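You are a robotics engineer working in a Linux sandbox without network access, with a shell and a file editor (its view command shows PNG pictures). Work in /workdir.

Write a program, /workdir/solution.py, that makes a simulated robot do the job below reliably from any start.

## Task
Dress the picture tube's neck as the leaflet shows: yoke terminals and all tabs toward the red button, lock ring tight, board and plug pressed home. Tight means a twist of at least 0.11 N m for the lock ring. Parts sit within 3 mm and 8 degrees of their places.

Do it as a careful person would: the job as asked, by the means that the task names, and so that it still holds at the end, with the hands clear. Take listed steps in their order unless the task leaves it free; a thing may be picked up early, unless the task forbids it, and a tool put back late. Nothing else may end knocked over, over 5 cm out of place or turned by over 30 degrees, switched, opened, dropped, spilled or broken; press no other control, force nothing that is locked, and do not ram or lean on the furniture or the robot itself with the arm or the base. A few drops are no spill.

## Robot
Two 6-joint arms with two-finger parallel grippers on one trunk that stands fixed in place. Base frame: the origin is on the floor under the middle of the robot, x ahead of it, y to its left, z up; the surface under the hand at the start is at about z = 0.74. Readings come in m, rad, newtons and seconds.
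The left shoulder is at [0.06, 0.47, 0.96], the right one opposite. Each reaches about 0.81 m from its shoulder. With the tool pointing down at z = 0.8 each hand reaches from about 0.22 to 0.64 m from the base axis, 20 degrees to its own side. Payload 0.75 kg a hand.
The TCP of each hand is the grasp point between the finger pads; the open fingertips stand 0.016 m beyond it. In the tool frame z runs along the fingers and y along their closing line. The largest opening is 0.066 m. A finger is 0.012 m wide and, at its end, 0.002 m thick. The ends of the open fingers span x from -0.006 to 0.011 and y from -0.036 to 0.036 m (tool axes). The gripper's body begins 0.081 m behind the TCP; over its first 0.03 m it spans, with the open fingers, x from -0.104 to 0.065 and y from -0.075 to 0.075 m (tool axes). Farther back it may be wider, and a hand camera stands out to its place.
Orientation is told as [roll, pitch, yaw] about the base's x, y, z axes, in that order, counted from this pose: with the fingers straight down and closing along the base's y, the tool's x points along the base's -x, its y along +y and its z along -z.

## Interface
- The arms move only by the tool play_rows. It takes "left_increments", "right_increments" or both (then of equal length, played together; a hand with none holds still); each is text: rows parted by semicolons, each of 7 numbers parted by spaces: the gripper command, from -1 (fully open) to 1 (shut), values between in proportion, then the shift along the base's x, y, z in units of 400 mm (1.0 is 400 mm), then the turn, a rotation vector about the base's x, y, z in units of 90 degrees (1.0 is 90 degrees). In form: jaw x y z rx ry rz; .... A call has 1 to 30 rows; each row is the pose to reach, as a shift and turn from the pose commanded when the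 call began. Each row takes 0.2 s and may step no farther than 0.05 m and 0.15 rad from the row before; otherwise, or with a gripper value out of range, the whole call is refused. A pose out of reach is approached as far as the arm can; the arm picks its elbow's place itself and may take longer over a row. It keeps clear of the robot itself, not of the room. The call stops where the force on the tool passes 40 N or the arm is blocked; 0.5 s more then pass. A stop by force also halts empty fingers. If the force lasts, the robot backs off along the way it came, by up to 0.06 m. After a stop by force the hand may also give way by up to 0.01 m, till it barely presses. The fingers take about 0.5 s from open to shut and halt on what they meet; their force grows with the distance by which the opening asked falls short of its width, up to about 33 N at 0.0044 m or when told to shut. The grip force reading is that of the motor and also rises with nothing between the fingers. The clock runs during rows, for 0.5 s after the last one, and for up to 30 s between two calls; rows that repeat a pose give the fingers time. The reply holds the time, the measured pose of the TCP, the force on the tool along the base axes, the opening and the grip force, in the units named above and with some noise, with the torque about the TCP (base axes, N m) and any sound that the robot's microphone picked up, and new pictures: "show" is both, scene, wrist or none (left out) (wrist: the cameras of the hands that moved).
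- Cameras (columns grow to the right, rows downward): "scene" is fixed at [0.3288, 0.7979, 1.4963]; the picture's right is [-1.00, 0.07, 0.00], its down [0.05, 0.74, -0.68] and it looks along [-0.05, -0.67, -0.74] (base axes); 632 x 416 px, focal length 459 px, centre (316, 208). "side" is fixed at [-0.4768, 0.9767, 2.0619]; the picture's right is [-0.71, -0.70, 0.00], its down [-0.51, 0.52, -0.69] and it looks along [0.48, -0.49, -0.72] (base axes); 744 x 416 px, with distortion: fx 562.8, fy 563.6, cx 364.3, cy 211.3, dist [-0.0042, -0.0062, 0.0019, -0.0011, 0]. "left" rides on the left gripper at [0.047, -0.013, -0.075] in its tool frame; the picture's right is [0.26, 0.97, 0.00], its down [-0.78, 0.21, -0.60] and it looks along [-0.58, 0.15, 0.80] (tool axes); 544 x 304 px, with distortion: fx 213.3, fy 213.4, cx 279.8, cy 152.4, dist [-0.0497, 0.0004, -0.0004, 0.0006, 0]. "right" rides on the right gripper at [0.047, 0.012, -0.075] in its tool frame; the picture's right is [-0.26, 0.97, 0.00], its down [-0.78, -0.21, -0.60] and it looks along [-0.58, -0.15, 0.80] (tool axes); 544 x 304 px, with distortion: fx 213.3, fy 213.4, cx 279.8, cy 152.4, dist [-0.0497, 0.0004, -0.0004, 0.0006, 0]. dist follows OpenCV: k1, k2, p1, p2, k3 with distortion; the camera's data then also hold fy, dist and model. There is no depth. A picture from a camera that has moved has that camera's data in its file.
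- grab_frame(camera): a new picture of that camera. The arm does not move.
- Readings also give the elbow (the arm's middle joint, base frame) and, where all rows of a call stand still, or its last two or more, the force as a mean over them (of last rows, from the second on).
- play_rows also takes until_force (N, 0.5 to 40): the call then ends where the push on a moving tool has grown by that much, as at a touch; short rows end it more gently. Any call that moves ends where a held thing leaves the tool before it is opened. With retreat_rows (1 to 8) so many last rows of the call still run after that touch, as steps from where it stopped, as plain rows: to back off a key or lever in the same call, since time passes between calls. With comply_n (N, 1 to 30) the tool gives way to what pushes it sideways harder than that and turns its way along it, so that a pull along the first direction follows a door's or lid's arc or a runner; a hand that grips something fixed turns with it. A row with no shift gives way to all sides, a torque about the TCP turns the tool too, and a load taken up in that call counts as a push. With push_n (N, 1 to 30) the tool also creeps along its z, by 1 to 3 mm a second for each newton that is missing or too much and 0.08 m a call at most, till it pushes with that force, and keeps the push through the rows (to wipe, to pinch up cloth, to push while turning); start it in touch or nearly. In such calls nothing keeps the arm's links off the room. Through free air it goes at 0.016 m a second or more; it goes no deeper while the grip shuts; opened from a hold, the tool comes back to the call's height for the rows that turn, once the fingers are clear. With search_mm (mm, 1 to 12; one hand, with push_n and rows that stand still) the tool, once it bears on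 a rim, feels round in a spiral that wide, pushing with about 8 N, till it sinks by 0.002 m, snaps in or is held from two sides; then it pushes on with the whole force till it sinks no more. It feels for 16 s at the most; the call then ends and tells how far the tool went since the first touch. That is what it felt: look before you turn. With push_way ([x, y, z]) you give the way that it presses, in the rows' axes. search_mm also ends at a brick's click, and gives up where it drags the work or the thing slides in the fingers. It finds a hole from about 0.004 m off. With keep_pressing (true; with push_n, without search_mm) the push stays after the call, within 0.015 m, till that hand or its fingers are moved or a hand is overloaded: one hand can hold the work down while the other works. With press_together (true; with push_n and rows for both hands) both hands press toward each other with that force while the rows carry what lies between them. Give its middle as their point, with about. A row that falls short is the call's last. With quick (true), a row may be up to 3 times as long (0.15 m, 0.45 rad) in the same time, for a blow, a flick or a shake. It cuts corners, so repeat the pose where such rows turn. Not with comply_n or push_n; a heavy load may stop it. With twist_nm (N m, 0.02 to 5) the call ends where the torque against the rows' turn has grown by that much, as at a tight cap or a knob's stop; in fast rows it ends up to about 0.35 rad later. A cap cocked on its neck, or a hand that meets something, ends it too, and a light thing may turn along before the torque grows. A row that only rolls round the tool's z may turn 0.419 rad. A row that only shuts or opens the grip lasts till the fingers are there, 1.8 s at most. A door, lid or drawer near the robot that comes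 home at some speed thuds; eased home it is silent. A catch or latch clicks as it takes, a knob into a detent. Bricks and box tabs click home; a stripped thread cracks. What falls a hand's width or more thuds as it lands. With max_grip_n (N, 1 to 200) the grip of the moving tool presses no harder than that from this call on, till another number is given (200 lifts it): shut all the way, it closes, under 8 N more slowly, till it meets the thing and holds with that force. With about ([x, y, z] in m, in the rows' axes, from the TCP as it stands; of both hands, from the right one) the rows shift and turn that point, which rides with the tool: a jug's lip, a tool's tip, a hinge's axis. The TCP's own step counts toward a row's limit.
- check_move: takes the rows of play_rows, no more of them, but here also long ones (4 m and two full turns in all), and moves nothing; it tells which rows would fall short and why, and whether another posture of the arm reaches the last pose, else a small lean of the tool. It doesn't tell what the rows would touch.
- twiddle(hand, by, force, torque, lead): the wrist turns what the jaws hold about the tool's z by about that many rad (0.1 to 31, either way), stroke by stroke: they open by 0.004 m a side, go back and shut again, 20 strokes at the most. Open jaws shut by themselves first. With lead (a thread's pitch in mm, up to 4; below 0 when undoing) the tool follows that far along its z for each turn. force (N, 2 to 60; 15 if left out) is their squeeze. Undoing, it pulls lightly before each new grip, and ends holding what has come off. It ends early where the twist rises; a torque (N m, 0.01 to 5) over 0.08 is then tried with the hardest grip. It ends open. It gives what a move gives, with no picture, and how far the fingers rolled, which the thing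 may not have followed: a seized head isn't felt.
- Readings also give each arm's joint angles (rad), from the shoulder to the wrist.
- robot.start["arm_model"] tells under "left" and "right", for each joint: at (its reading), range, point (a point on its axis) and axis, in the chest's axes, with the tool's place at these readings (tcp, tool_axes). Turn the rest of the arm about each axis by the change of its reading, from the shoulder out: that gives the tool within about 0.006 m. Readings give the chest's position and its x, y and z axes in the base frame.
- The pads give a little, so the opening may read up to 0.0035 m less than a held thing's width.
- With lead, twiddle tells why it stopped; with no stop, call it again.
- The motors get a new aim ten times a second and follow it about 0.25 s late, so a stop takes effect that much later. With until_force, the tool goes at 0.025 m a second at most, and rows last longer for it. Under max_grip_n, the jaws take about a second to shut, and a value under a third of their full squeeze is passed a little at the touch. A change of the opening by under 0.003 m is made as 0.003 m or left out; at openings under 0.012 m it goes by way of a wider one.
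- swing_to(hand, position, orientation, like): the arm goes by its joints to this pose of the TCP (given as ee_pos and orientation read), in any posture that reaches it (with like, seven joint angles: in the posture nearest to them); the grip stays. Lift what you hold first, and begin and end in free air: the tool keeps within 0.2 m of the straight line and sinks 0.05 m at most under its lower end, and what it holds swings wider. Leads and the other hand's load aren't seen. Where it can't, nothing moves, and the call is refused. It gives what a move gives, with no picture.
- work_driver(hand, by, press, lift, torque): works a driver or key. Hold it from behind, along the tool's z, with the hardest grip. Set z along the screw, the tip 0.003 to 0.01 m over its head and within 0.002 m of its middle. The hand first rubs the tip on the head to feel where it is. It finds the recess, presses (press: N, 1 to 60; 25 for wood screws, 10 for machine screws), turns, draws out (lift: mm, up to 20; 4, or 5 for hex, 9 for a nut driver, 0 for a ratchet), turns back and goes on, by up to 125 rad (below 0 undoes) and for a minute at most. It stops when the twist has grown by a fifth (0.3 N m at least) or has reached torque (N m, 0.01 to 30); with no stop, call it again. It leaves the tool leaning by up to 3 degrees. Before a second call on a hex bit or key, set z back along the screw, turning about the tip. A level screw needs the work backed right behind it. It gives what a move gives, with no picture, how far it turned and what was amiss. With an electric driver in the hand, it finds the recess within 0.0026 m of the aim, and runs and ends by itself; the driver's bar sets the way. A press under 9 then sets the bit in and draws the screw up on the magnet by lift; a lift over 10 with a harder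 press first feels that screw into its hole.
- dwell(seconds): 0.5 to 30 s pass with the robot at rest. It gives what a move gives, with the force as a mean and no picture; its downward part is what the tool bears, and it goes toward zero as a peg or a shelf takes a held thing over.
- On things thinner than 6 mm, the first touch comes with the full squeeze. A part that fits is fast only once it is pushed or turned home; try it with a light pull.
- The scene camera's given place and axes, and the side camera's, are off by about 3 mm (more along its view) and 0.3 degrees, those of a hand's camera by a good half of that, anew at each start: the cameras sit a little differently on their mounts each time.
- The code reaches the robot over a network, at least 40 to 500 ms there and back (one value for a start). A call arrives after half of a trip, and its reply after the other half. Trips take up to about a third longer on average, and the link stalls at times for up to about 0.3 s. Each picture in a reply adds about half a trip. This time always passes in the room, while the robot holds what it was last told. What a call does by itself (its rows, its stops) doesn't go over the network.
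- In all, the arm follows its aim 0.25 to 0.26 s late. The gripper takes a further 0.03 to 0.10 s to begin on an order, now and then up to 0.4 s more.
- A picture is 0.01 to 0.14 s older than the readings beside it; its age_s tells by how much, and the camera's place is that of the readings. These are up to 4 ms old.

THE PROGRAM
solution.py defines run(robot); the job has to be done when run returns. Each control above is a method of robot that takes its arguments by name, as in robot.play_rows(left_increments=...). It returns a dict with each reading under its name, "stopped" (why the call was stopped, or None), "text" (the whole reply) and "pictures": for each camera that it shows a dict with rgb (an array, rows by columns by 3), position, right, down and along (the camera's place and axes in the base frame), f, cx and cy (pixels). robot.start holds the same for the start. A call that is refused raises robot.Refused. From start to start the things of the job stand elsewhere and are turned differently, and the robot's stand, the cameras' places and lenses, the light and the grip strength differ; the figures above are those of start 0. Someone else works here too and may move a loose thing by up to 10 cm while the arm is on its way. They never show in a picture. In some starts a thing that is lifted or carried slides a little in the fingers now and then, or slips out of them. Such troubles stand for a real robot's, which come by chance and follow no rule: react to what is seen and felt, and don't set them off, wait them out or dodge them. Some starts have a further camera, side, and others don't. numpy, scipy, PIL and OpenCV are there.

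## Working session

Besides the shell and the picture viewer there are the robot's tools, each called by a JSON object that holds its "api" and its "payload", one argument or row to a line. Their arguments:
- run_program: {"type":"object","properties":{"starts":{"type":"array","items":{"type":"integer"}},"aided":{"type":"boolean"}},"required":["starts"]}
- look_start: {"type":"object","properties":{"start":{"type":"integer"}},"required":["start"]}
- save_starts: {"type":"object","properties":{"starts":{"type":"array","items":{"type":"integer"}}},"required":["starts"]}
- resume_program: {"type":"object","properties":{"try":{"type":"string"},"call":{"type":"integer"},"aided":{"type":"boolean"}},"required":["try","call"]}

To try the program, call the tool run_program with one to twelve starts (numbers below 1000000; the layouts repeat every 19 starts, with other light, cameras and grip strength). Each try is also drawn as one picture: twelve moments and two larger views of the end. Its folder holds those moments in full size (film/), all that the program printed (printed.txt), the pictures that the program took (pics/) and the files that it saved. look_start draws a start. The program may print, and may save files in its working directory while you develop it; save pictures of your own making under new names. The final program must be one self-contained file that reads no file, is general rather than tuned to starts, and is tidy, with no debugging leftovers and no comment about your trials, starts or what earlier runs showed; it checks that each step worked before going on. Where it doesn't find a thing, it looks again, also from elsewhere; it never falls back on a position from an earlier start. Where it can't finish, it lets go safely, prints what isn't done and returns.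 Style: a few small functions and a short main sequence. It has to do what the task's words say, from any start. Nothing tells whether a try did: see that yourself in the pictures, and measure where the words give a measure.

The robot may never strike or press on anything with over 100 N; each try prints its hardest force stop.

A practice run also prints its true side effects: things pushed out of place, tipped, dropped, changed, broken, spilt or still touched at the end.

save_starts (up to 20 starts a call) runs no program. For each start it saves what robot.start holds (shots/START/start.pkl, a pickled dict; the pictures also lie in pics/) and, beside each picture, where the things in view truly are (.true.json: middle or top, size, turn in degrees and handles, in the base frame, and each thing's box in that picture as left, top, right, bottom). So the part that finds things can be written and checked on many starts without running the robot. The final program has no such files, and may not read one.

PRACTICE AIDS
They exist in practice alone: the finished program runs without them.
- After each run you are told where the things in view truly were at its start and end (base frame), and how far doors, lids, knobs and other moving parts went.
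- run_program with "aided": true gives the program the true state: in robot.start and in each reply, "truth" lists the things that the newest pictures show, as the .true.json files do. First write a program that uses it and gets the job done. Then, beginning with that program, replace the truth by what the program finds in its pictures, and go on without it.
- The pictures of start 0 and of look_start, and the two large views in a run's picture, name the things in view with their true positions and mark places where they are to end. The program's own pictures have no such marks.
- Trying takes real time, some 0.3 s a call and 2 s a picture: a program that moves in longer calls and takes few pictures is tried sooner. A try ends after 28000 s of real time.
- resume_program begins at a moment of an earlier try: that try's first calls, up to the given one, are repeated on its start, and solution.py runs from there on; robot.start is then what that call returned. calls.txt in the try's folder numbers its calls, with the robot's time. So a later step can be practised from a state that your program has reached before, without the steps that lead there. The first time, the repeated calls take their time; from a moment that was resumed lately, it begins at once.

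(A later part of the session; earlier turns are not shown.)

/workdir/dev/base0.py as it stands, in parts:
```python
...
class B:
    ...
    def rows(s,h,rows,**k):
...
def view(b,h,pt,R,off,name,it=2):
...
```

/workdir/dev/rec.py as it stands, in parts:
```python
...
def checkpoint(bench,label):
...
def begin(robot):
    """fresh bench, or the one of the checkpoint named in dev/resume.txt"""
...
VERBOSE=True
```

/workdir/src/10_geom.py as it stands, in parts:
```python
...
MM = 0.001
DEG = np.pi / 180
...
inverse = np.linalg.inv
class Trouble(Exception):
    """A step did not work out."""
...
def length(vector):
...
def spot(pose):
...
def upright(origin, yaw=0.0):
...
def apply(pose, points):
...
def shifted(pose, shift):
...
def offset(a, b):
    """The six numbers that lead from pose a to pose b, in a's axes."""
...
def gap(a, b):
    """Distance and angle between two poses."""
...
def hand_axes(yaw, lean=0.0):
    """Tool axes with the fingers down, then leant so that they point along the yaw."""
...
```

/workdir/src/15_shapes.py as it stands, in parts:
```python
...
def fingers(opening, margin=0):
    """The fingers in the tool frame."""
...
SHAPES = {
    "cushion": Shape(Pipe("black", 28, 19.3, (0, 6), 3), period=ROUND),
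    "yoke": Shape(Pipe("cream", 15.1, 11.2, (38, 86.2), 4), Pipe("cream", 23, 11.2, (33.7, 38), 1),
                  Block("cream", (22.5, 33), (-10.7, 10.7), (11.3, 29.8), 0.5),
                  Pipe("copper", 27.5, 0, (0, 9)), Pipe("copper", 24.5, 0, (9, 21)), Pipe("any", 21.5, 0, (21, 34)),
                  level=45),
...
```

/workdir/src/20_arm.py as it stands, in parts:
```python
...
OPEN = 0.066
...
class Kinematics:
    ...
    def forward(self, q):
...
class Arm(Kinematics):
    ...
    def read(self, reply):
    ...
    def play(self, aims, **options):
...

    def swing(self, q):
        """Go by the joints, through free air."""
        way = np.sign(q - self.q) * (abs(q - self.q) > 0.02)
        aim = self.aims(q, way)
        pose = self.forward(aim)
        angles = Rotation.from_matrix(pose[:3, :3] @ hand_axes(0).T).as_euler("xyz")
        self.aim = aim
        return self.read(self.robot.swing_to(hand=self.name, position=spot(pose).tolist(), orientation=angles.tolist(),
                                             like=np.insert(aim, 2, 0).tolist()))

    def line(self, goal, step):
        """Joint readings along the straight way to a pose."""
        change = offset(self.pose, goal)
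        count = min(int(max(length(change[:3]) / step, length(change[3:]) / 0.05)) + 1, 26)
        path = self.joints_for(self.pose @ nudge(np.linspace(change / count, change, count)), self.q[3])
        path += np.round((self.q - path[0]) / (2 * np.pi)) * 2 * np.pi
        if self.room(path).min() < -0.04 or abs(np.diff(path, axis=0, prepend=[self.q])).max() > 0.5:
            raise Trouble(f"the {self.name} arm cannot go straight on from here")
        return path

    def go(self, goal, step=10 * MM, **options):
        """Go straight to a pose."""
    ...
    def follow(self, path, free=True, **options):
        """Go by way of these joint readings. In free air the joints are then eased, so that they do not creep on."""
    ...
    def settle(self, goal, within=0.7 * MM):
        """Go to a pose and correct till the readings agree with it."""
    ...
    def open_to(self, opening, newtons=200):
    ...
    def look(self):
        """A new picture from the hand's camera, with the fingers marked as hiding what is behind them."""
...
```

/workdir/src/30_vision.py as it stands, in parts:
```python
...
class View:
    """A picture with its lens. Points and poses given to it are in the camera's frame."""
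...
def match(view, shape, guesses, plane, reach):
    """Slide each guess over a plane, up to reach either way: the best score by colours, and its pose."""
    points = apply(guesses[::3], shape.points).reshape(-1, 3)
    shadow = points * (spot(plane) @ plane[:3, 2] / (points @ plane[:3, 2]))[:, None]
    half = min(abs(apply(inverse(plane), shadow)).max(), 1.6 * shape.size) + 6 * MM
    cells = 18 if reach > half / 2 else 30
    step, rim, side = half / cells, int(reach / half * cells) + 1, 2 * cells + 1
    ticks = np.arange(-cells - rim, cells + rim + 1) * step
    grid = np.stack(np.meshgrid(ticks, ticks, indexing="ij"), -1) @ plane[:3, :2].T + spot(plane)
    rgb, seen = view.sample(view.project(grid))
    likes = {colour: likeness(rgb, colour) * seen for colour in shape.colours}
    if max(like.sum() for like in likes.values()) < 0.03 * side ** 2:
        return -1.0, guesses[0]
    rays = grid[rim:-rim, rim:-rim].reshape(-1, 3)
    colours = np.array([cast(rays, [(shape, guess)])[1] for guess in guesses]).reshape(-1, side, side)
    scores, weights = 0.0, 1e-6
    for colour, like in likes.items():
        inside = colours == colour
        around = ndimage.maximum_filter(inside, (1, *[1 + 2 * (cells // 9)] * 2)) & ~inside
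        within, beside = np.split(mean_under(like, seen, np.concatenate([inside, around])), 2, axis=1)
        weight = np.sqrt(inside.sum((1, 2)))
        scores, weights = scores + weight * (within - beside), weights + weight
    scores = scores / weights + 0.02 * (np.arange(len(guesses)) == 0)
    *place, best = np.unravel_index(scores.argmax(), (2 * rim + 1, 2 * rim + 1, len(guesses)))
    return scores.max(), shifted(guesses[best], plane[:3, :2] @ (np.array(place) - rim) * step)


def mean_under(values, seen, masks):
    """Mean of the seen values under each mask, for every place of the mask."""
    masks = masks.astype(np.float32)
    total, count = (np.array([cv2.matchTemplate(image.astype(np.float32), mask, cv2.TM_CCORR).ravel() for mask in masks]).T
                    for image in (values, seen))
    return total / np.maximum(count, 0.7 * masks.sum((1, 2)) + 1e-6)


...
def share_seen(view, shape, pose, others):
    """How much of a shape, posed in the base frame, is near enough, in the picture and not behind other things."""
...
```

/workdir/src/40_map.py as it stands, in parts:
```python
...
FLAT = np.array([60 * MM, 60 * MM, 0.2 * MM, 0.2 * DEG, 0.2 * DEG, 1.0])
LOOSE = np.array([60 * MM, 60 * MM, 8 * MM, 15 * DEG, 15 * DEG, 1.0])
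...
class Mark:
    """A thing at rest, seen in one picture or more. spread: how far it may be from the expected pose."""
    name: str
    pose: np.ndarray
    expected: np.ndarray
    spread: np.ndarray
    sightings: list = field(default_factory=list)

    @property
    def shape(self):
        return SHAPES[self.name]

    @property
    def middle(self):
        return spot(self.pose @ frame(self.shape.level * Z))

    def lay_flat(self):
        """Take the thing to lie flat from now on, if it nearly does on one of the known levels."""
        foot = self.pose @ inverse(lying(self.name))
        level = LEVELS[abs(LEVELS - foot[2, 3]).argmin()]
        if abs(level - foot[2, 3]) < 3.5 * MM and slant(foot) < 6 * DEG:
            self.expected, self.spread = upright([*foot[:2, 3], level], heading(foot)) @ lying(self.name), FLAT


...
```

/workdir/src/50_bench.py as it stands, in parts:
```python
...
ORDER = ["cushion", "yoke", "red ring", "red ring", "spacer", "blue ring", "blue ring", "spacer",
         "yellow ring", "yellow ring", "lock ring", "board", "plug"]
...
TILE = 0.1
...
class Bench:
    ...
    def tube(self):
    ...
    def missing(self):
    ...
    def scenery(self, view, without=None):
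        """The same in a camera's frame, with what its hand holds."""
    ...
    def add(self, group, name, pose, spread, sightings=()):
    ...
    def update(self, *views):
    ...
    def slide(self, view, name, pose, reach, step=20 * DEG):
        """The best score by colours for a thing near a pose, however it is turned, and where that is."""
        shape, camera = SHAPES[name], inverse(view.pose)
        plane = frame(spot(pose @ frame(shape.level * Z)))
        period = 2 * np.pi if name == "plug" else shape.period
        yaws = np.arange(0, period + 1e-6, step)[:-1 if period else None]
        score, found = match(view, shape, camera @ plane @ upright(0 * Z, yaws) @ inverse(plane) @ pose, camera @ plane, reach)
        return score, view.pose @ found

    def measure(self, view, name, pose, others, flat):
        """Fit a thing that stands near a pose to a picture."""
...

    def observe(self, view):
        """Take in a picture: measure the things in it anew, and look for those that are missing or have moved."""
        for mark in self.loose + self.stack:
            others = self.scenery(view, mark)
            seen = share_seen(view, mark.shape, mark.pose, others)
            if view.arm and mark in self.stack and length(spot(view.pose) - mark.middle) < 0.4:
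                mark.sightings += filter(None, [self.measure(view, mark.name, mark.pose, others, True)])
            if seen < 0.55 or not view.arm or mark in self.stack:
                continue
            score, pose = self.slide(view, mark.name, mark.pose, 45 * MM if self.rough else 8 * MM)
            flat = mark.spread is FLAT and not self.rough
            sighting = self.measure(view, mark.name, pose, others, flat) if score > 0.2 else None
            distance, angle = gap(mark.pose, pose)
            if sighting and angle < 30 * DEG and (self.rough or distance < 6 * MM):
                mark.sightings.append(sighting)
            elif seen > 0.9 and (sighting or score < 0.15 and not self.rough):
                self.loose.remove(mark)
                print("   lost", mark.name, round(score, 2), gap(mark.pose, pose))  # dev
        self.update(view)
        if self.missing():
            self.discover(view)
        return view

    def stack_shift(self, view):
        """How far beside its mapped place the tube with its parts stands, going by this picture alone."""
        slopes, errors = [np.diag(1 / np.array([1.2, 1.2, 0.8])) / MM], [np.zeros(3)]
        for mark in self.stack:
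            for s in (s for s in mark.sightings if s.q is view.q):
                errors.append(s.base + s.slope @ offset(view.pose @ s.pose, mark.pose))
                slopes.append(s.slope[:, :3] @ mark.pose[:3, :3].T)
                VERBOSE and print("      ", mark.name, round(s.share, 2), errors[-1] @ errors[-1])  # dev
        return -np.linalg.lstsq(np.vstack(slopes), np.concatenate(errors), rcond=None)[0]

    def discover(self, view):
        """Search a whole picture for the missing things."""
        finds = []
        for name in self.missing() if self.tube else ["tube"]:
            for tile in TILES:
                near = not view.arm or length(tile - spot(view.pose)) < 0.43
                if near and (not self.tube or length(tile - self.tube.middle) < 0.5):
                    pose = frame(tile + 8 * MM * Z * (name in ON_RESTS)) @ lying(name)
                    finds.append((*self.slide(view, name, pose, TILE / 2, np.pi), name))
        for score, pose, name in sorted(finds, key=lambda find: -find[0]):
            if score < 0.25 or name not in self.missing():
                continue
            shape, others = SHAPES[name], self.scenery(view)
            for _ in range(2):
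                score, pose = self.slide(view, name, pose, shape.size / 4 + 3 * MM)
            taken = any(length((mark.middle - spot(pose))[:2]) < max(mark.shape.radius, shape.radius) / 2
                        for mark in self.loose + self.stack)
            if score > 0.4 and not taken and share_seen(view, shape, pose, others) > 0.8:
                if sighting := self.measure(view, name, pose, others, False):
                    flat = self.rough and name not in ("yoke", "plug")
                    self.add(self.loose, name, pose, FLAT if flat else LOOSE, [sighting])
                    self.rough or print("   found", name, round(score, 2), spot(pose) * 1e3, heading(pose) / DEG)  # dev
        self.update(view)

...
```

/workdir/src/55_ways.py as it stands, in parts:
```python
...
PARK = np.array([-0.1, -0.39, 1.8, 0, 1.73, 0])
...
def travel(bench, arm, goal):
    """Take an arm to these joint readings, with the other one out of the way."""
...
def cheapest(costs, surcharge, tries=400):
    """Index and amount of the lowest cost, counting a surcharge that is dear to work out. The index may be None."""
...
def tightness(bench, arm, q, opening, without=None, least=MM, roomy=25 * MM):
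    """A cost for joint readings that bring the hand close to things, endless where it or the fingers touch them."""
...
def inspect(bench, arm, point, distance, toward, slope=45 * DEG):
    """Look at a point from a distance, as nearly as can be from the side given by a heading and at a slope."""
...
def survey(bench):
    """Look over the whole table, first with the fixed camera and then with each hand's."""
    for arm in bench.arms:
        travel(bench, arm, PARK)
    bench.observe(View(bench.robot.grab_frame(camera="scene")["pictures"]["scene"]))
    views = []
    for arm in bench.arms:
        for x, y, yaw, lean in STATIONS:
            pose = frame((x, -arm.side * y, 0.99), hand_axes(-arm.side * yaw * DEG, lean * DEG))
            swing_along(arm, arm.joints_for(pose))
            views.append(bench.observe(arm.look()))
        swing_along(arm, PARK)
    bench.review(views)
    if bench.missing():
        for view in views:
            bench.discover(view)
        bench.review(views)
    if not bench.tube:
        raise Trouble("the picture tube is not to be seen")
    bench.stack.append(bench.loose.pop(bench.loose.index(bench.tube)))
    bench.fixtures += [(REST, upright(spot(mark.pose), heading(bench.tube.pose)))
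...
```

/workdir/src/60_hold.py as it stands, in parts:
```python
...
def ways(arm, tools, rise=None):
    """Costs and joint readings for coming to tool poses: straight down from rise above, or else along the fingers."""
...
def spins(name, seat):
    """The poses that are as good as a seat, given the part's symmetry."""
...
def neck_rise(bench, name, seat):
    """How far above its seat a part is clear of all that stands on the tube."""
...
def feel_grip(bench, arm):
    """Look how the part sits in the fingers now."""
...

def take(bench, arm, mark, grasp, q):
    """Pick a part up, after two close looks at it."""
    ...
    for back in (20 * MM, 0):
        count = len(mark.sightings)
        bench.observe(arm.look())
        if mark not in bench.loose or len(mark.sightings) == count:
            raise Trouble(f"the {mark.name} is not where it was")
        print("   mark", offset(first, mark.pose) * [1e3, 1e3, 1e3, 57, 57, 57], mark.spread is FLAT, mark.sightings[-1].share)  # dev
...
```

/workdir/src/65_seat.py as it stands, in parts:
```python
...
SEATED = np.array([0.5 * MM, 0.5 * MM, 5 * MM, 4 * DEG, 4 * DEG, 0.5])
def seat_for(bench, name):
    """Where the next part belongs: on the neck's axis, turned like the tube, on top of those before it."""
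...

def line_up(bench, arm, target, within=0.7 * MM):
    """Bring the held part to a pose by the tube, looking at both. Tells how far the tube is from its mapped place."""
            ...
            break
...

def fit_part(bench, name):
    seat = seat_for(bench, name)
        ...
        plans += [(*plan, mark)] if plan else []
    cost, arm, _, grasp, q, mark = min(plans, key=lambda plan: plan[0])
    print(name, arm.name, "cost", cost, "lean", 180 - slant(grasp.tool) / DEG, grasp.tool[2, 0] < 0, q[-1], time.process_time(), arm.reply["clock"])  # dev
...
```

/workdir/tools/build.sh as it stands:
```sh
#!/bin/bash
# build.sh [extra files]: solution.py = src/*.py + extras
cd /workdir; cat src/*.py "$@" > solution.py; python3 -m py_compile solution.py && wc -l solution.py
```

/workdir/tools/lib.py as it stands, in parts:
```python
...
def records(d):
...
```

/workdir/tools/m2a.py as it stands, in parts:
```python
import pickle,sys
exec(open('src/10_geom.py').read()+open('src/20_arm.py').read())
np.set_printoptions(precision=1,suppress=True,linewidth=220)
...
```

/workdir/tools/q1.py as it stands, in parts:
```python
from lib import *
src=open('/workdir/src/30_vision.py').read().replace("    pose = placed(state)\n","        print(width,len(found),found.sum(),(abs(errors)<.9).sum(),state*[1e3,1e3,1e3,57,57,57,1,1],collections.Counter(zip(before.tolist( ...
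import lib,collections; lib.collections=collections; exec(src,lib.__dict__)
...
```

```bash
cd /workdir; cat runs/023_start4/printed.txt
```

```text
pinch axis [0.49 0.87 0.04]
---- offset (0, 0) tries 8 miss [ 0.15  0.59  0.64 -0.2  -0.28  0.11] shift [0.05 0.14 0.44]
  [155] h -4 miss [-0.62  0.79 -6.47  0.71  2.65  0.81] piv 3.6 [-0.2, 0.3, -1.3] [ 0.   11.71  0.    0.   -3.14 -3.21] [ 0.    4.29 -2.    2.    1.14  3.21]
  [157] h -7 miss [-0.36  1.08 -7.06  1.2   2.07 -0.07] piv 3.4 [-0.1, -0.7, -0.6] [  0.03  -0.4    1.22  -0.02   2.13 -13.15] [-0.03  0.4  -1.22  2.02 -6.13 -2.85]
    up piv 0.4
---- offset (0, 0) tries 8 miss [ 0.55  0.16  0.36 -0.42 -0.63 -0.07] shift [ 0.52 -0.24  0.47]
  [180] h -4 miss [-0.2   0.27 -4.07  0.59  1.29  0.74] piv 2.4 [3.4, -2.7, -0.3] [ 0.   10.76  0.   -1.76 -2.96  4.5 ] [ 0.   -3.76  4.    1.76 -2.04 -2.5 ]
  [182] h -7 miss [-0.01 -0.43 -5.73 -0.98  1.01 -0.14] piv 1.8 [2.8, -2.1, 0.6] [ -0.46   7.29  -1.96   0.96   1.19 -12.02] [ 0.46 -2.29  1.96 -3.96  0.81  3.02]
    up piv 0.6
---- offset (0.7, 0) tries 1 miss [ 0.    0.01  1.35 -0.19 -0.5  -0.38] shift [0.1  0.06 0.26]
  [190] h -4 miss [ 1.35 -0.77 -5.14 -1.3   0.04  0.59] piv 1.0 [-1.2, 2.8, -2.6] [ 0.   13.01  0.    0.   -2.77  6.09] [ 1.05  0.8   1.29 -0.13  6.79  6.04]
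  [192] h -7 miss [ 0.66  0.33 -8.62  0.89  2.78  0.94] piv 4.4 [-1.9, 1.7, -1.3] [-0.66  4.98 -0.15 -1.44 -7.5  -0.21] [ 0.66  2.02 -1.85  2.44  0.5  -2.79]
    up piv 0.5
---- offset (0, 0.7) tries 0 miss [ 0.18 -0.29  1.1   0.18  0.12 -0.41] shift [ 0.38 -0.01  0.33]
  [198] h -4 miss [-0.83  0.47 -3.84  0.63  1.95  0.33] piv 2.1 [0.5, -1.3, -0.6] [ 0.   12.65  0.    0.   -4.21  7.51] [ 0.17 -0.95 -0.73  0.76  0.16 -4.17]
  [200] h -7 miss [ 1.47 -0.34 -5.84 -2.05 -1.21 -0.68] piv -1.1 [-4.2, 3.7, -2.7] [-0.75  7.69 -0.05  1.51  1.92 -6.45] [ 0.75 -0.69  0.05  1.49  5.08  1.45]
    up piv -0.1
---- offset (-0.7, 0) tries 1 miss [-0.08 -0.41 -0.04  0.19 -0.51 -0.12] shift [ 0.38 -0.1   0.18]
  [208] h -4 miss [-1.13 -0.04 -3.45  0.32 -0.33  0.37] piv 0.7 [-2.8, 3.5, -1.9] [ 0.    9.72  0.    1.73 -3.3   0.  ] [ 0.27 -0.5  -3.11 -1.89  5.06 -0.03]
  [210] h -7 miss [-0.13 -0.07 -6.87  0.07  1.36  0.25] piv 2.6 [-3.4, 2.3, -1.0] [-0.46  8.88 -0.49  5.32  1.9  -9.66] [ 0.46  0.12 -1.51 -2.32  2.1   2.66]
    up piv 0.2
---- offset (0, -0.7) tries 1 miss [-0.32  0.25  1.39 -0.09 -0.42  0.61] shift [-0.    0.01  0.22]
  [218] h -4 miss [ 1.81 -0.7  -3.15 -0.47 -1.01 -0.09] piv 0.3 [-2.6, 2.2, -1.8] [ 0.   12.69  0.    0.    0.   -6.11] [-0.6  -2.6   0.95  3.5   6.6  -8.92]
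  [220] h -7 miss [ 0.31 -0.93 -7.89 -0.96  1.2   0.55] piv 2.1 [3.0, -1.4, -0.1] [  0.86   9.75  -0.14  -5.23 -11.15   5.07] [-0.86  0.25  0.14 -1.77  4.15  3.93]
    up piv 0.5
---- offset (1.4, 0) tries 1 miss [ 0.33  0.11 -0.06 -0.41 -1.38 -0.16] shift [0.66 0.16 0.32]
  [228] h -4 miss [ 0.72  0.56 -3.57  0.2  -2.1  -0.14] piv -0.0 [-0.1, -2.3, 3.3] [ 0.    9.55  0.   -1.96 -2.96  4.62] [ 0.12 -2.13 -0.59  5.69  0.72 -5.02]
  [230] h -7 miss [  1.01   0.45 -10.35   1.77  -1.7   -0.14] piv 1.8 [-0.1, -1.1, -0.5] [ 0.33  8.6   0.08 -4.64 -3.01  0.75] [ 0.67  5.4   1.92  0.64  0.01 -0.75]
    up piv 0.8
---- offset (0, 1.4) tries 8 miss [-0.74  0.04  0.67  0.01  0.09  0.15] shift [ 0.7  -0.33  0.1 ]
  [253] h -4 miss [-1.06  1.4  -5.1   1.3   2.81  0.48] piv 3.4 [3.0, -2.6, 0.5] [ 0.    9.88  0.   -5.29 -5.38  0.  ] [ 2.   -0.88  0.   -1.71 -1.62 -4.  ]
  [255] h -7 miss [ 0.13  0.23 -6.75 -1.54  0.8  -0.41] piv 2.8 [0.7, -0.7, -0.3] [ -0.12  24.86 -34.27   3.09  55.55  -8.28] [ 0.12  1.14 -0.73 -1.09 -1.55 -8.72]
    up piv 0.8
---- offset (-1.4, 0) tries 0 miss [ 0.39 -0.07  1.13  0.03 -0.6   0.07] shift [ 0.77 -0.13  0.19]
  [261] h -4 miss [ 0.86 -0.56 -2.94 -0.43 -0.9   0.19] piv 0.2 [-2.0, 0.9, -1.7] [ 0.   12.68  0.   -1.51 -4.34  0.  ] [ 0.84 -3.33  2.06  1.07  4.79 -0.2 ]
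  [263] h -7 miss [ 0.36 -0.09 -8.42 -0.02 -3.11 -0.46] piv -1.1 [-0.9, 1.6, -0.4] [-1.01  9.95 -1.17  1.16 -6.49 -6.24] [ 1.01  2.05 -0.83 -1.16  3.49  3.24]
    up piv 0.5
---- offset (0, -1.4) tries 1 miss [-0.13  0.26  1.44 -0.47 -0.42 -0.34] shift [ 0.57 -0.16  0.3 ]
  [271] h -4 miss [-0.58  0.1  -2.04 -0.48 -1.12 -0.33] piv -0.1 [0.8, 0.0, -0.3] [ 0.   13.06  0.    0.   -1.48  5.22] [ 0.09 -2.12  0.19 -0.05 -0.41  0.19]
  [273] h -7 miss [-0.52 -0.22 -6.92  1.27  2.09  0.91] piv 3.0 [1.4, -0.1, 1.6] [ -0.44  -1.16  18.44  -0.49 -26.59   6.65] [ 0.44 -0.84 -4.44 -1.51  5.59  4.35]
    up piv 0.5
```

```bash
cd /workdir
python3 - <<'E'
p='src/20_arm.py'; s=open(p).read()
a=s.index('    def swing(self, q):'); b=s.index('    def line(self')
s=s[:a]+'''    def swing(self, q):
        """Go by the joints, through free air, gathering and losing speed gently."""
        aim = self.aims(q, np.sign(q - self.q) * (abs(q - self.q) > 0.02))
        poses = self.forward(np.linspace(self.aim, aim, 21))
        distance, angle = gap(poses[:-1], poses[1:])
        count = 2 + int(20 * np.pi / 2 * max(distance.max() / 0.047, angle.max() / 0.14))
        aims = self.aim + np.outer(1 - np.cos(np.linspace(0, np.pi, count + 1)[1:]), aim - self.aim) / 2
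        return all(self.play(part) for part in np.array_split(aims, 1 + count // 30))

'''+s[b:]
open(p,'w').write(s)
E
cat > dev/m5.py <<'E'

def run(robot):
    bench,_=begin(robot); arm=bench.arms[0]
    for a in bench.arms[::-1]: a.swing(PARK)
    for q in ([.1,0,1.9,-1,-.6,.2],[.3,0,1.8,.1,.7,-1],[.1,0,1.9,1.2,-.6,2.5],[.1,0,1.9,-1.2,.6,-2.5],[.1,0,1.9,-1.2,-.6,-2.5],[.1,0,1.9,1.4,.3,0],[.1,0,1.9,-1.4,-.3,0],PARK):
        t=time.time(); ok=arm.swing(np.array(q)); print(q,ok,(arm.q-q)*1e3,arm.reply['clock'],time.time()-t)
    print(arm.limits)
E
tools/build.sh dev/rec.py dev/m5.py
```

```text
1357 solution.py
```

{"api": "run_program", "payload": {
  "starts": [0]
}}

```text
start 0: the program ran to its end; ended at 68 s after 16 calls; force stops 0; side effects: none; picture: runs/024_start0/film.png
truly, at the start (base frame, m): rubber cushion middle [0.335, 0.31, 0.759], turned -90.0 degrees; deflection yoke middle [0.467, 0.372, 0.791], turned -158.0 degrees; magnet ring middle [0.415, -0.16, 0.758], turned -90.0 degrees; magnet ring middle [0.34, 0.39, 0.758], turned 90.0 degrees; spacer ring middle [0.42, 0.465, 0.757], turned -90.0 degrees; magnet ring middle [0.33, -0.085, 0.758], turned -90.0 degrees; magnet ring middle [0.33, 0.465, 0.758], turned -90.0 degrees; spacer ring middle [0.335, -0.01, 0.757], turned -90.0 degrees; magnet ring middle [0.34, -0.16, 0.758], turned 90.0 degrees; magnet ring middle [0.415, -0.085, 0.758], turned -90.0 degrees; lock ring middle [0.436, 0.011, 0.754], turned -136.0 degrees; neck board middle [0.505, -0.03, 0.76], turned -90.0 degrees; spark gap plug middle [0.378, -0.146, 0.754], turned 138.0 degrees; picture tube middle [0.425, 0.15, 0.841], turned -90.0 degrees; tube job board middle [0.49, 0.15, 0.752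], turned -90.0 degrees; tube leaflet middle [0.651, 0.15, 0.881], turned -90.0 degrees
truly, at the end (base frame, m): rubber cushion middle [0.335, 0.31, 0.759], turned -90.0 degrees; deflection yoke middle [0.467, 0.372, 0.791], turned -158.0 degrees; magnet ring middle [0.415, -0.16, 0.758], turned -90.0 degrees; magnet ring middle [0.34, 0.39, 0.758], turned 90.0 degrees; spacer ring middle [0.42, 0.465, 0.757], turned -90.0 degrees; magnet ring middle [0.33, -0.085, 0.758], turned -90.0 degrees; magnet ring middle [0.33, 0.465, 0.758], turned -90.0 degrees; spacer ring middle [0.335, -0.01, 0.757], turned -90.0 degrees; magnet ring middle [0.34, -0.16, 0.758], turned 90.0 degrees; magnet ring middle [0.415, -0.085, 0.758], turned -90.0 degrees; lock ring middle [0.436, 0.011, 0.754], turned -136.0 degrees; neck board middle [0.505, -0.03, 0.76], turned -90.0 degrees; spark gap plug middle [0.378, -0.146, 0.754], turned 138.0 degrees; pocket torch middle [0.335, -0.535, 0.787], turned -86.0 degrees; valve carton middle [0.265, -0.535, 0.778], turned -86.0 degrees
  [3] text: left hand out of reach, approached as far as the arm can: row 19 (row 19: the arm can't take that pose from this posture; short by 0.004 m and 0.017 rad)
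[0.1, 0, 1.9, -1, -0.6, 0.2] True [ -62. -117.  -27.  578.  635. -352.] 12.9 1.5011065006256104
[0.3, 0, 1.8, 0.1, 0.7, -1] True [ -33.   47.  -18. -777.  216.  733.] 17.5 1.606945276260376
  [6] text: left hand out of reach, approached as far as the arm can: row 21 (row 21: joint 4 at its end (1 is at the shoulder); short by 0.002 m and 0.052 rad)
[0.1, 0, 1.9, 1.2, -0.6, 2.5] True [ -444.   295.    -5.  1851.  1768. -2010.] 28.9 3.8637876510620117
  [9] text: left hand out of reach, approached as far as the arm can: row 3 (row 3: joint 4 at its end (1 is at the shoulder); short by 0.007 m and 0.122 rad)
[0.1, 0, 1.9, -1.2, 0.6, -2.5] True [ -271.   161.   226. -1860.   191.  3322.] 43.4 5.134126663208008
  [10] text: left hand out of reach, approached as far as the arm can: row 2 (row 2: joint 4 at its end (1 is at the shoulder); short by 0.004 m and 0.035 rad)
[0.1, 0, 1.9, -1.2, -0.6, -2.5] True [ -266.   162.   226. -1860.  1391.  3317.] 44.6 0.4214928150177002
  [12] STOP play_rows stopped in row 12 (left hand): the arm was blocked; the commanded pose is now the measured one
  [12] text: the left wrist leant on something, up to 48 N
  [12] text: hardest press of base, trunk or arm so far: 48 N
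  [12] text: stops so far: 1
[0.1, 0, 1.9, 1.4, 0.3, 0] False [ -676.   859. -1427.  -588.  1328.  -817.] 52.7 2.9699714183807373
  [13] text: the left wrist leant on something, up to 42 N
  [13] text: hardest press of base, trunk or arm so far: 48 N
  [13] text: stops so far: 1
  [14] text: left hand out of reach, approached as far as the arm can: row 9 (row 9: the arm can't take that pose from this posture; short by 0.008 m and 0.035 rad)
  [14] text: hardest press of base, trunk or arm so far: 48 N
  [14] text: stops so far: 1
[0.1, 0, 1.9, -1.4, -0.3, 0] True [ -97.  124. -249. 1061.  337. -850.] 60.5 2.631310224533081
  [15] text: hardest press of base, trunk or arm so far: 48 N
  [15] text: stops so far: 1
  [16] text: hardest press of base, trunk or arm so far: 48 N
  [16] text: stops so far: 1
[-0.1  -0.39  1.8   0.    1.73  0.  ] True [-209.  563. -662. -223.  445.  -82.] 68.2 2.521437644958496
[[-3.05 -1.82  0.03 -3.05 -1.83 -3.05]
 [ 3.05  1.22  3.11  3.05  2.2   3.05]]
```

```bash
cd /workdir; python3 - <<'E'
import sys; sys.path.insert(0,'tools')
from lib import *
R=records('022_start0')
for n,k,r in R[-8:]:
    print(n,{a:np.round(b,3) if isinstance(b,list) else str(b)[:30] for a,b in k.items()}, r if isinstance(r,str) else (r.get('left_joint angles'),r.get('left_ee_pos'),r.get('clock')))
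print([r['text'] for n,k,r in R if n=='swing_to' and not isinstance(r,str)][-1])
E
```

```text
play_rows {'left_increments': '-1.000000 0.004731 -0.014717 -'} ([0.253, 0.351, 0.0, 2.632, -0.92, -0.583, 0.164], [0.3271, 0.3106, 0.771], 112.6)
play_rows {'left_increments': '-1.000000 0.006776 0.001856 -0'} ([0.243, 0.358, 0.0, 2.628, -0.908, -0.593, 0.162], [0.3307, 0.3119, 0.7708], 114.2)
play_rows {'left_increments': '-1.000000 -0.002383 -0.003895 '} ([0.251, 0.358, 0.0, 2.625, -0.916, -0.581, 0.171], [0.3293, 0.311, 0.7694], 115.7)
play_rows {'left_increments': '-0.454545 0.000000 0.000000 0.', 'max_grip_n': '200'} ([0.251, 0.358, 0.0, 2.625, -0.929, -0.583, 0.171], [0.3285, 0.31, 0.7696], 121.9)
play_rows {'left_increments': '-0.454545 -0.006076 0.006682 0'} ([0.183, 0.15, 0.0, 2.683, -1.227, -0.527, 0.438], [0.3181, 0.3263, 0.8081], 125.0)
grab_frame {'camera': 'left'} (None, None, None)
swing_to {'hand': 'left', 'position': array([0.42, 0.31, 0.9 ]), 'orientation': array([ 0.43, -0.87, -1.35]), 'like': array([ 0.18,  0.03,  0.  ,  2.47, -1.22, -0.53,  0.44])} ([0.183, 0.051, 0.0, 2.482, -1.225, -0.531, 0.429], [0.4098, 0.3085, 0.8887], 129.1)
swing_to {'hand': 'left', 'position': array([0.52, 0.33, 0.98]), 'orientation': array([ 0.68, -0.42, -1.32]), 'like': array([ 0.32,  0.05,  0.  ,  2.  , -0.25,  0.32, -0.64])} it found no way there; nothing moved
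clock: 129.1
left_ee_pos: [0.4098, 0.3085, 0.8887]
left_orientation: [0.384, -0.853, -1.32]
left_force: [-0.5, 0.0, -4.2]
left_ft_torque: [0.09, 0.01, 0.1]
left_gripper_width: 0.0482
left_gripper_force: 1.0
left_joint angles: [0.183, 0.051, 0.0, 2.482, -1.225, -0.531, 0.429]
left_elbow: [0.134, 0.4559, 1.2571]
right_ee_pos: [0.2943, -0.4946, 1.1076]
right_orientation: [-0.002, 0.002, -0.103]
right_force: [2.4, -0.1, -0.7]
right_ft_torque: [0.01, -0.02, 0.02]
right_gripper_width: 0.066
right_gripper_force: 0.0
right_joint angles: [-0.103, -0.394, 0.0, 1.806, -0.002, 1.733, 0.0]
right_elbow: [0.0, -0.4639, 1.2601]
chest position: [0.0001, -0.0001, 0.9599]
chest axes: [[1.0, 0.0, 0.0], [0.0, 1.0, 0.0], [0.0, 0.0, 1.0]]
```

```bash
cd /workdir
python3 - <<'E'
p='src/20_arm.py'; s=open(p).read()
a=s.index('    def swing(self, q):'); b=s.index('    def line(self')
s=s[:a]+'''    def swing(self, q):
        """Go by the joints, through free air. Rows can do that too, but not by way of a straight wrist."""
        aim = self.aims(q, np.sign(q - self.q) * (abs(q - self.q) > 0.02))
        pose = self.forward(aim)
        angles = Rotation.from_matrix(pose[:3, :3] @ hand_axes(0).T).as_euler("xyz")
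        try:
            reply = self.robot.swing_to(hand=self.name, position=spot(pose).tolist(), orientation=angles.tolist(),
                                        like=np.insert(aim, 2, 0).tolist())
        except self.robot.Refused:
            if min(self.q[4] * np.sign(q[4]), abs(q[4])) < 0.2:
                raise Trouble(f"the {self.name} arm cannot swing on from here") from None
            path = np.linspace(self.q, q, 3 + int(abs(q - self.q).sum() / 0.07))[1:]
            return all(self.follow(part) for part in np.array_split(path, 1 + len(path) // 26))
        self.aim = aim
        return self.read(reply)

'''+s[b:]
open(p,'w').write(s)

p='src/30_vision.py'; s=open(p).read()
s=s.replace('''    """Slide each guess over a plane, up to reach either way: the best score by colours, and its pose."""''','''    """Slide each guess over a plane, up to reach either way: its best score by colours, and its pose there."""''')
s=s.replace("        return -1.0, guesses[0]\n","        return np.zeros(len(guesses)), guesses\n")
a=s.index('    scores = scores / weights + 0.02'); b=s.index('def mean_under')
s=s[:a]+'''    places = np.column_stack(np.divmod(scores.argmax(0), 2 * rim + 1))
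    return scores.max(0) / weights, shifted(guesses, (places - rim) * step @ plane[:3, :2].T)


'''+s[b:]
open(p,'w').write(s)

p='src/40_map.py'; s=open(p).read()
s=s.replace('''    sightings: list = field(default_factory=list)
''','''    sightings: list = field(default_factory=list)
    votes: np.ndarray = 0.0  # how well the pictures so far agree with each way that it might be turned
''')
s=s.replace('''    def lay_flat(self):''','''    def note(self, sighting):
        """Keep a sighting in place of any from the same spot, and only so many in all."""
        kept = [s for s in self.sightings if s.arm is not sighting.arm or abs(s.q - sighting.q).max() > 0.04]
        self.sightings = kept[:8] + kept[8:][-8:] + [sighting]

    def lay_flat(self):''')
open(p,'w').write(s)

p='src/50_bench.py'; s=open(p).read()
s=s.replace('''        """The best score by colours for a thing near a pose, however it is turned, and where that is."""''','''        """Scores by colours for a thing near a pose, for each way of turning it, and its poses."""''')
s=s.replace('''        score, found = match(view, shape, camera @ plane @ upright(0 * Z, yaws) @ inverse(plane) @ pose, camera @ plane, reach)
        return score, view.pose @ found
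''','''        scores, poses = match(view, shape, camera @ plane @ upright(0 * Z, yaws) @ inverse(plane) @ pose, camera @ plane, reach)
        return scores, view.pose @ poses

    def best_slide(self, *arguments):
        return max(zip(*self.slide(*arguments)), key=lambda found: found[0])
''')
a=s.index('    def observe(self'); b=s.index('    def stack_shift')
s=s[:a]+'''    def recheck(self, view, mark):
        """Measure a loose thing anew, turn it the way that the pictures favour, or strike it off if it is gone."""
        others = self.scenery(view, mark)
        seen = share_seen(view, mark.shape, mark.pose, others)
        if seen < 0.55:
            return
        scores, poses = self.slide(view, mark.name, mark.pose, 45 * MM if self.rough else 8 * MM)
        mark.votes = 0.8 * mark.votes + scores * (seen / length(spot(view.pose) - mark.middle)) ** 3
        best = mark.votes.argmax()
        flat = mark.spread is FLAT and not self.rough
        sighting = self.measure(view, mark.name, poses[best], others, flat) if scores[best] > 0.2 else None
        distance, angle = gap(mark.pose, poses[best])
        if sighting and (angle > 30 * DEG or distance > 6 * MM and not self.rough):
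            self.rough or print("   reset", mark.name, round(scores[best], 2), distance * 1e3, angle / DEG)  # dev
            mark.pose, mark.sightings, mark.votes = poses[best], [], np.roll(mark.votes, -best)
            mark.expected, mark.spread = upright(spot(mark.expected) - spot(mark.pose), 0) @ mark.pose, LOOSE
        if sighting:
            mark.note(sighting)
        elif seen > 0.9 and scores.max() < 0.15 and not self.rough:
            self.loose.remove(mark)
            print("   lost", mark.name, scores.max())  # dev

    def observe(self, view):
        """Take in a hand's picture: measure the things in it anew, and look for those that are missing."""
        for mark in list(self.loose):
            self.recheck(view, mark)
        for mark in self.stack:
            if (mark.name in ("tube", "yoke") or mark is self.stack[-1]) and length(spot(view.pose) - mark.middle) < 0.4:
                if sighting := self.measure(view, mark.name, mark.pose, self.scenery(view, mark), True):
                    mark.note(sighting)
        self.update(view)
        if self.missing():
            self.discover(view)
        return view

'''+s[b:]
s=s.replace("finds.append((*self.slide(view, name, pose, TILE / 2, np.pi), name))","finds.append((*self.best_slide(view, name, pose, TILE / 2, np.pi), name))")
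s=s.replace("score, pose = self.slide(view, name, pose, shape.size / 4 + 3 * MM)","score, pose = self.best_slide(view, name, pose, shape.size / 4 + 3 * MM)")
s=s.replace("mark.expected, mark.spread = upright(spot(mark.expected) - spot(mark.pose), 0) @ mark.pose, LOOSE","mark.expected = mark.pose")
open(p,'w').write(s)

p='src/55_ways.py'; s=open(p).read()
s=s.replace('bench.observe(View(bench.robot.grab_frame(camera="scene")["pictures"]["scene"]))','''overview = View(bench.robot.grab_frame(camera="scene")["pictures"]["scene"])
    bench.discover(overview)''')
open(p,'w').write(s)

p='src/60_hold.py'; s=open(p).read()
s=s.replace('''        count = len(mark.sightings)
        bench.observe(arm.look())
        if mark not in bench.loose or len(mark.sightings) == count:
''','''        view = bench.observe(arm.look())
        if mark not in bench.loose or not mark.seen_in(view) or moved(first, mark.pose):
''')
s=s.replace('''def take(bench''','''def moved(a, b):
    distance, angle = gap(a, b)
    return distance > 8 * MM or angle > 15 * DEG


def take(bench''')
open(p,'w').write(s)
p='src/40_map.py'; s=open(p).read()
s=s.replace('''    def lay_flat(self):''','''    def seen_in(self, view):
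        return any(sighting.q is view.q for sighting in self.sightings)

    def lay_flat(self):''')
open(p,'w').write(s)

p='src/65_seat.py'; s=open(p).read()
a=s.index('def line_up'); b=s.index('def fit_part')
s=s[:a]+'''def mouth_height(bench, name):
    """How far above its seat a part meets what it has to fit on."""
    travels = {"cushion": 104 * MM, "yoke": 98 * MM, "board": 11 * MM, "plug": 8 * MM}
    return travels.get(name) or bench.stack[2].pose[2, 3] + SHAPES["yoke"].height - seat_for(bench, name)[2, 3]


def line_up(bench, arm, target, within):
    """Bring the held part to a pose by the tube, looking at both. Tells how far the tube is from its mapped place."""
    shift = np.zeros(3)
    for attempt in range(4):
        arm.settle(shifted(target(), shift) @ inverse(arm.grip), within)
        shift = bench.stack_shift(feel_grip(bench, arm))
        miss = offset(shifted(target(), shift), arm.pose @ arm.grip)
        print("   miss", miss * [1e3, 1e3, 1e3, 57, 57, 57], "shift", shift * 1e3)  # dev
        if length(miss[:2]) < within * (1 + attempt / 3) and abs(miss[2]) < 1.5 * MM and length(miss[3:]) < 2 * DEG:
            break
    return shift


def enter(bench, arm, above):
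    """Start the held part on what it fits on. Where it catches and tips in the fingers, draw back and aim again."""
    mouth = mouth_height(bench, arm.held)
    for _ in range(5):
        shift = line_up(bench, arm, lambda: above(mouth + 2.5 * MM), 0.9 * MM)
        grip = arm.grip
        arm.go(shifted(above(mouth - 6 * MM), shift) @ inverse(grip), 2 * MM)
        shift = bench.stack_shift(feel_grip(bench, arm))
        miss = offset(shifted(above(mouth), shift), arm.pose @ arm.grip)
        print("   entered", miss * [1e3, 1e3, 1e3, 57, 57, 57], "tipped", gap(grip, arm.grip)[1] / DEG, arm.reply[arm.name + "_force"])  # dev
        if miss[2] < -3.5 * MM and length(miss[3:5]) < 6 * DEG:
            return shift
        arm.go(shifted(arm.pose, 12 * MM * Z), 3 * MM)
        feel_grip(bench, arm)
    raise Trouble(f"the {arm.held} does not go on")


def thread_on(bench, arm):
    """Lower the held ring or yoke over the neck and let go of it on its seat."""
    name = arm.held
    seat = seat_for(bench, name)
    rise = neck_rise(bench, name, seat)
    costs, q = ways(arm, shifted(spins(name, seat), 6 * MM * Z) @ inverse(arm.grip), rise - 6 * MM)
    best, _ = cheapest(costs, lambda i: tightness(bench, arm, q[i], arm.width + 8 * MM, name, -2 * MM, 14 * MM))
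    if best is None:
        raise Trouble(f"the {name} cannot be brought to its seat as it is held")
    spin = inverse(seat) @ spins(name, seat)[best]
    travel(bench, arm, q[best][0])
    feel_grip(bench, arm)

    def above(height):
        return shifted(seat_for(bench, name) @ spin, height * Z)

    shift = line_up(bench, arm, lambda: above(rise - 6 * MM), 1.5 * MM)
    if name in ("lock ring", "board", "plug"):  # dev
        return experiment(bench, arm, above)  # dev
    if name != "cushion":
        shift = enter(bench, arm, above)
    tips = apply(inverse(arm.grip), fingers(arm.width).points)[:, 2].min()
    end = above(max(1.5 * MM - tips, 0.5 * MM))
    arm.go(shifted(end, shift) @ inverse(arm.grip), 4 * MM)
    if name != "cushion":
        feel_grip(bench, arm)
    print("   down", offset(end, arm.pose @ arm.grip) * [1e3, 1e3, 1e3, 57, 57, 57], tips, arm.reply[arm.name + "_force"])  # dev
    arm.open_to(min(arm.width + 10 * MM, OPEN))
    arm.held = None
    seat = above(0)
    mark = bench.add(bench.stack, name, seat, SEATED)
    arm.go(shifted(arm.pose, 15 * MM * Z))
    bench.observe(arm.look())
    print("   seated", offset(seat, mark.pose) * [1e3, 1e3, 1e3, 57, 57, 57], [s.share for s in mark.sightings])  # dev
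    arm.go(shifted(arm.pose, (rise - 18 * MM) * Z))
    bench.observe(arm.look())
    print("   seated", offset(seat, mark.pose) * [1e3, 1e3, 1e3, 57, 57, 57], [s.share for s in mark.sightings])  # dev


'''+s[b:]
s=s.replace('''    cost, arm, _, grasp, q, mark = min(''','''    if not plans:  # dev
        print("NO PLAN for", name); raise Trouble("no plan")  # dev
    cost, arm, _, grasp, q, mark = min(''')
open(p,'w').write(s)
E
cat > dev/r1.py <<'E'

def experiment(bench,arm,above):
    checkpoint(bench,'above'); raise Trouble('stop here')
def run(robot):
    global VERBOSE; VERBOSE=False
    bench,resumed=begin(robot)
    try:
        if not resumed:
            survey(bench)
            print('survey',time.process_time(),bench.missing(),spot(bench.tube.pose)*1e3)
            for arm in bench.arms:
                for side,slope in((.2,30),(1.2,55),(2,35)):
                    inspect(bench,arm,spot(bench.tube.pose)+.13*Z,.2,np.pi+arm.side*side,slope*DEG)
        for name in ORDER[len(bench.stack)-1:]:
            checkpoint(bench,name); fit_part(bench,name)
    except Trouble as e: print('TROUBLE',e)
    print('.'*1500)
E
tools/build.sh dev/rec.py dev/r1.py
```

```text
1432 solution.py
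```

{"api": "run_program", "payload": {
  "starts": [4,1]
}}

```text
start 4: the program ran to its end; ended at 390 s after 256 calls; force stops 0; side effects: pt ring2 is still touched; picture: runs/025_start4/film.png
truly, at the start (base frame, m): rubber cushion middle [0.285, 0.36, 0.759], turned -90.0 degrees; deflection yoke middle [0.426, 0.416, 0.791], turned 31.0 degrees; magnet ring middle [0.365, -0.11, 0.758], turned -90.0 degrees; magnet ring middle [0.29, 0.44, 0.758], turned 90.0 degrees; spacer ring middle [0.37, 0.515, 0.757], turned -90.0 degrees; magnet ring middle [0.28, -0.035, 0.758], turned -90.0 degrees; magnet ring middle [0.28, 0.515, 0.758], turned -90.0 degrees; spacer ring middle [0.285, 0.04, 0.757], turned -90.0 degrees; magnet ring middle [0.29, -0.11, 0.758], turned 90.0 degrees; magnet ring middle [0.365, -0.035, 0.758], turned -90.0 degrees; lock ring middle [0.37, 0.04, 0.754], turned -90.0 degrees; neck board middle [0.437, 0.005, 0.76], turned 132.0 degrees; spark gap plug middle [0.38, -0.143, 0.754], turned -82.0 degrees; picture tube middle [0.375, 0.2, 0.841], turned -90.0 degrees; tube job board middle [0.44, 0.2, 0.752], turned -90.0 degrees; tube leaflet middle [0.601, 0.2, 0.881], turned -90.0 degrees
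truly, at the end (base frame, m): rubber cushion middle [0.374, 0.201, 0.821], turned -132.0 degrees; deflection yoke middle [0.372, 0.2, 0.867], turned -91.0 degrees; magnet ring middle [0.369, 0.2, 0.868], turned -91.0 degrees; magnet ring middle [0.37, 0.201, 0.864], turned -93.0 degrees; spacer ring middle [0.376, 0.2, 0.913], turned 84.0 degrees; magnet ring middle [0.28, -0.035, 0.758], turned -90.0 degrees; magnet ring middle [0.28, 0.515, 0.758], turned -90.0 degrees; spacer ring middle [0.285, 0.04, 0.757], turned -90.0 degrees; magnet ring middle [0.29, -0.11, 0.758], turned 90.0 degrees; magnet ring middle [0.365, -0.035, 0.758], turned -90.0 degrees; lock ring middle [0.37, 0.04, 0.754], turned -90.0 degrees; neck board middle [0.437, 0.005, 0.76], turned 132.0 degrees; spark gap plug middle [0.38, -0.143, 0.754], turned -82.0 degrees; picture tube middle [0.375, 0.2, 0.841], turned -90.0 degrees; tube job board middle [0.44, 0.2, 0.752], turned -90.0 degrees; tube leaflet middle [0.601, 0.2, 0.881], turned -90.0 degrees
ted [ 0.59 -0.17 -0.57  1.02  1.65 -0.62] [np.float64(0.8571428571428571), np.float64(0.9574468085106383)]
== checkpoint 205 spacer cpu 50
spacer left cost 0.0004938271604938274 lean 8.00000000048857 True [-0.06  0.36  2.21 -0.24  0.63  2.18] 54.692529592 311.8
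   mark [-0.32 -0.65  0.98  0.88 -0.33 -1.21] False 0.8947368421052632
   mark [-0.28 -0.63  0.81  0.78 -0.2  -1.19] True 0.8190954773869347
   width 0.0434 0.042 28.6
   miss [-2.05  0.55 -1.15  0.29 -0.63  0.17] shift [-0.2   0.32  0.93]
   miss [-0.53 -0.08  0.31 -0.08  0.56 -0.01] shift [-0.24  0.31  0.71]
   miss [-0.13 -0.03  1.03 -4.68 -2.63  0.31] shift [-0.22 -0.03  0.36]
   miss [-0.87  0.7  -0.8   1.37  0.59  0.18] shift [-0.06  0.16  0.13]
   entered [-0.77  1.71 -3.31 -8.68 -7.05  1.77] tipped 11.848105895254987 [0.4, 0.0, 3.4]
   miss [-0.14  2.27 -1.45  1.46  0.46 -0.03] shift [-0.27  0.69  0.71]
   miss [ 0.35 -1.78  2.01 -5.25 -3.5   0.72] shift [-0.18  0.68  0.49]
TROUBLE the spacer is not seen in the fingers
............................................................................................................................................................................................................................................................................................................................................................................................................................................................................................................................................................................................................................................................................................................................................................................................................................................................................................................................................................................................................................................................................................................................................................................................................................................................................................................................................................................................................................................................................................................................................................

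start 1: the program ran to its end; ended at 120 s after 77 calls; force stops 0; side effects: pt cushion is still touched; picture: runs/025_start1/film.png
truly, at the start (base frame, m): rubber cushion middle [0.335, 0.26, 0.759], turned -90.0 degrees; deflection yoke middle [0.478, 0.297, 0.791], turned -19.0 degrees; magnet ring middle [0.415, -0.21, 0.758], turned -90.0 degrees; magnet ring middle [0.34, 0.34, 0.758], turned 90.0 degrees; spacer ring middle [0.42, 0.415, 0.757], turned -90.0 degrees; magnet ring middle [0.33, -0.135, 0.758], turned -90.0 degrees; magnet ring middle [0.33, 0.415, 0.758], turned -90.0 degrees; spacer ring middle [0.335, -0.06, 0.757], turned -90.0 degrees; magnet ring middle [0.34, -0.21, 0.758], turned 90.0 degrees; magnet ring middle [0.415, -0.135, 0.758], turned -90.0 degrees; lock ring middle [0.42, -0.06, 0.754], turned -90.0 degrees; neck board middle [0.492, -0.087, 0.76], turned -45.0 degrees; spark gap plug middle [0.456, -0.162, 0.754], turned 141.0 degrees; picture tube middle [0.425, 0.1, 0.841], turned -90.0 degrees; tube job board middle [0.49, 0.1, 0.752], turned -90.0 degrees; tube leaflet middle [0.651, 0.1, 0.881], turned -90.0 degrees
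truly, at the end (base frame, m): rubber cushion middle [0.415, 0.241, 0.889], turned -89.0 degrees; deflection yoke middle [0.478, 0.297, 0.791], turned -19.0 degrees; magnet ring middle [0.415, -0.21, 0.758], turned -90.0 degrees; magnet ring middle [0.34, 0.34, 0.758], turned 90.0 degrees; spacer ring middle [0.42, 0.415, 0.757], turned -90.0 degrees; magnet ring middle [0.33, -0.135, 0.758], turned -90.0 degrees; magnet ring middle [0.33, 0.415, 0.758], turned -90.0 degrees; spacer ring middle [0.335, -0.06, 0.757], turned -90.0 degrees; magnet ring middle [0.34, -0.21, 0.758], turned 90.0 degrees; magnet ring middle [0.415, -0.135, 0.758], turned -90.0 degrees; lock ring middle [0.42, -0.06, 0.754], turned -90.0 degrees; neck board middle [0.492, -0.087, 0.76], turned -45.0 degrees; spark gap plug middle [0.456, -0.162, 0.754], turned 141.0 degrees; picture tube middle [0.425, 0.1, 0.841], turned -90.0 degrees; tube job board middle [0.49, 0.1, 0.752], turned -90.0 degrees; tube leaflet middle [0.651, 0.1, 0.881], turned -90.0 degrees
survey 17.748575262 [] [429.88  99.89 748.02]
   reset plug 0.48 16.919763259889038 179.99999999994287
== checkpoint 55 cushion cpu 22
cushion left cost 0.6223833319570248 lean 40.00000000007162 True [ 0.39  0.39  2.51 -0.86 -0.46  0.28] 23.341755212 72.8
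   mark [ 0.14  0.09 -0.69  0.51  0.15  3.63] True 0.6526315789473685
   mark [-0.19 -0.02 -0.05  0.07  0.06  2.97] True 0.6451612903225806
   width 0.0484 0.056 1.0
REFUSED swing_to it found no way there; nothing moved
TROUBLE the left arm cannot swing on from here
............................................................................................................................................................................................................................................................................................................................................................................................................................................................................................................................................................................................................................................................................................................................................................................................................................................................................................................................................................................................................................................................................................................................................................................................................................................................................................................................................................................................................................................................................................................................................................
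```

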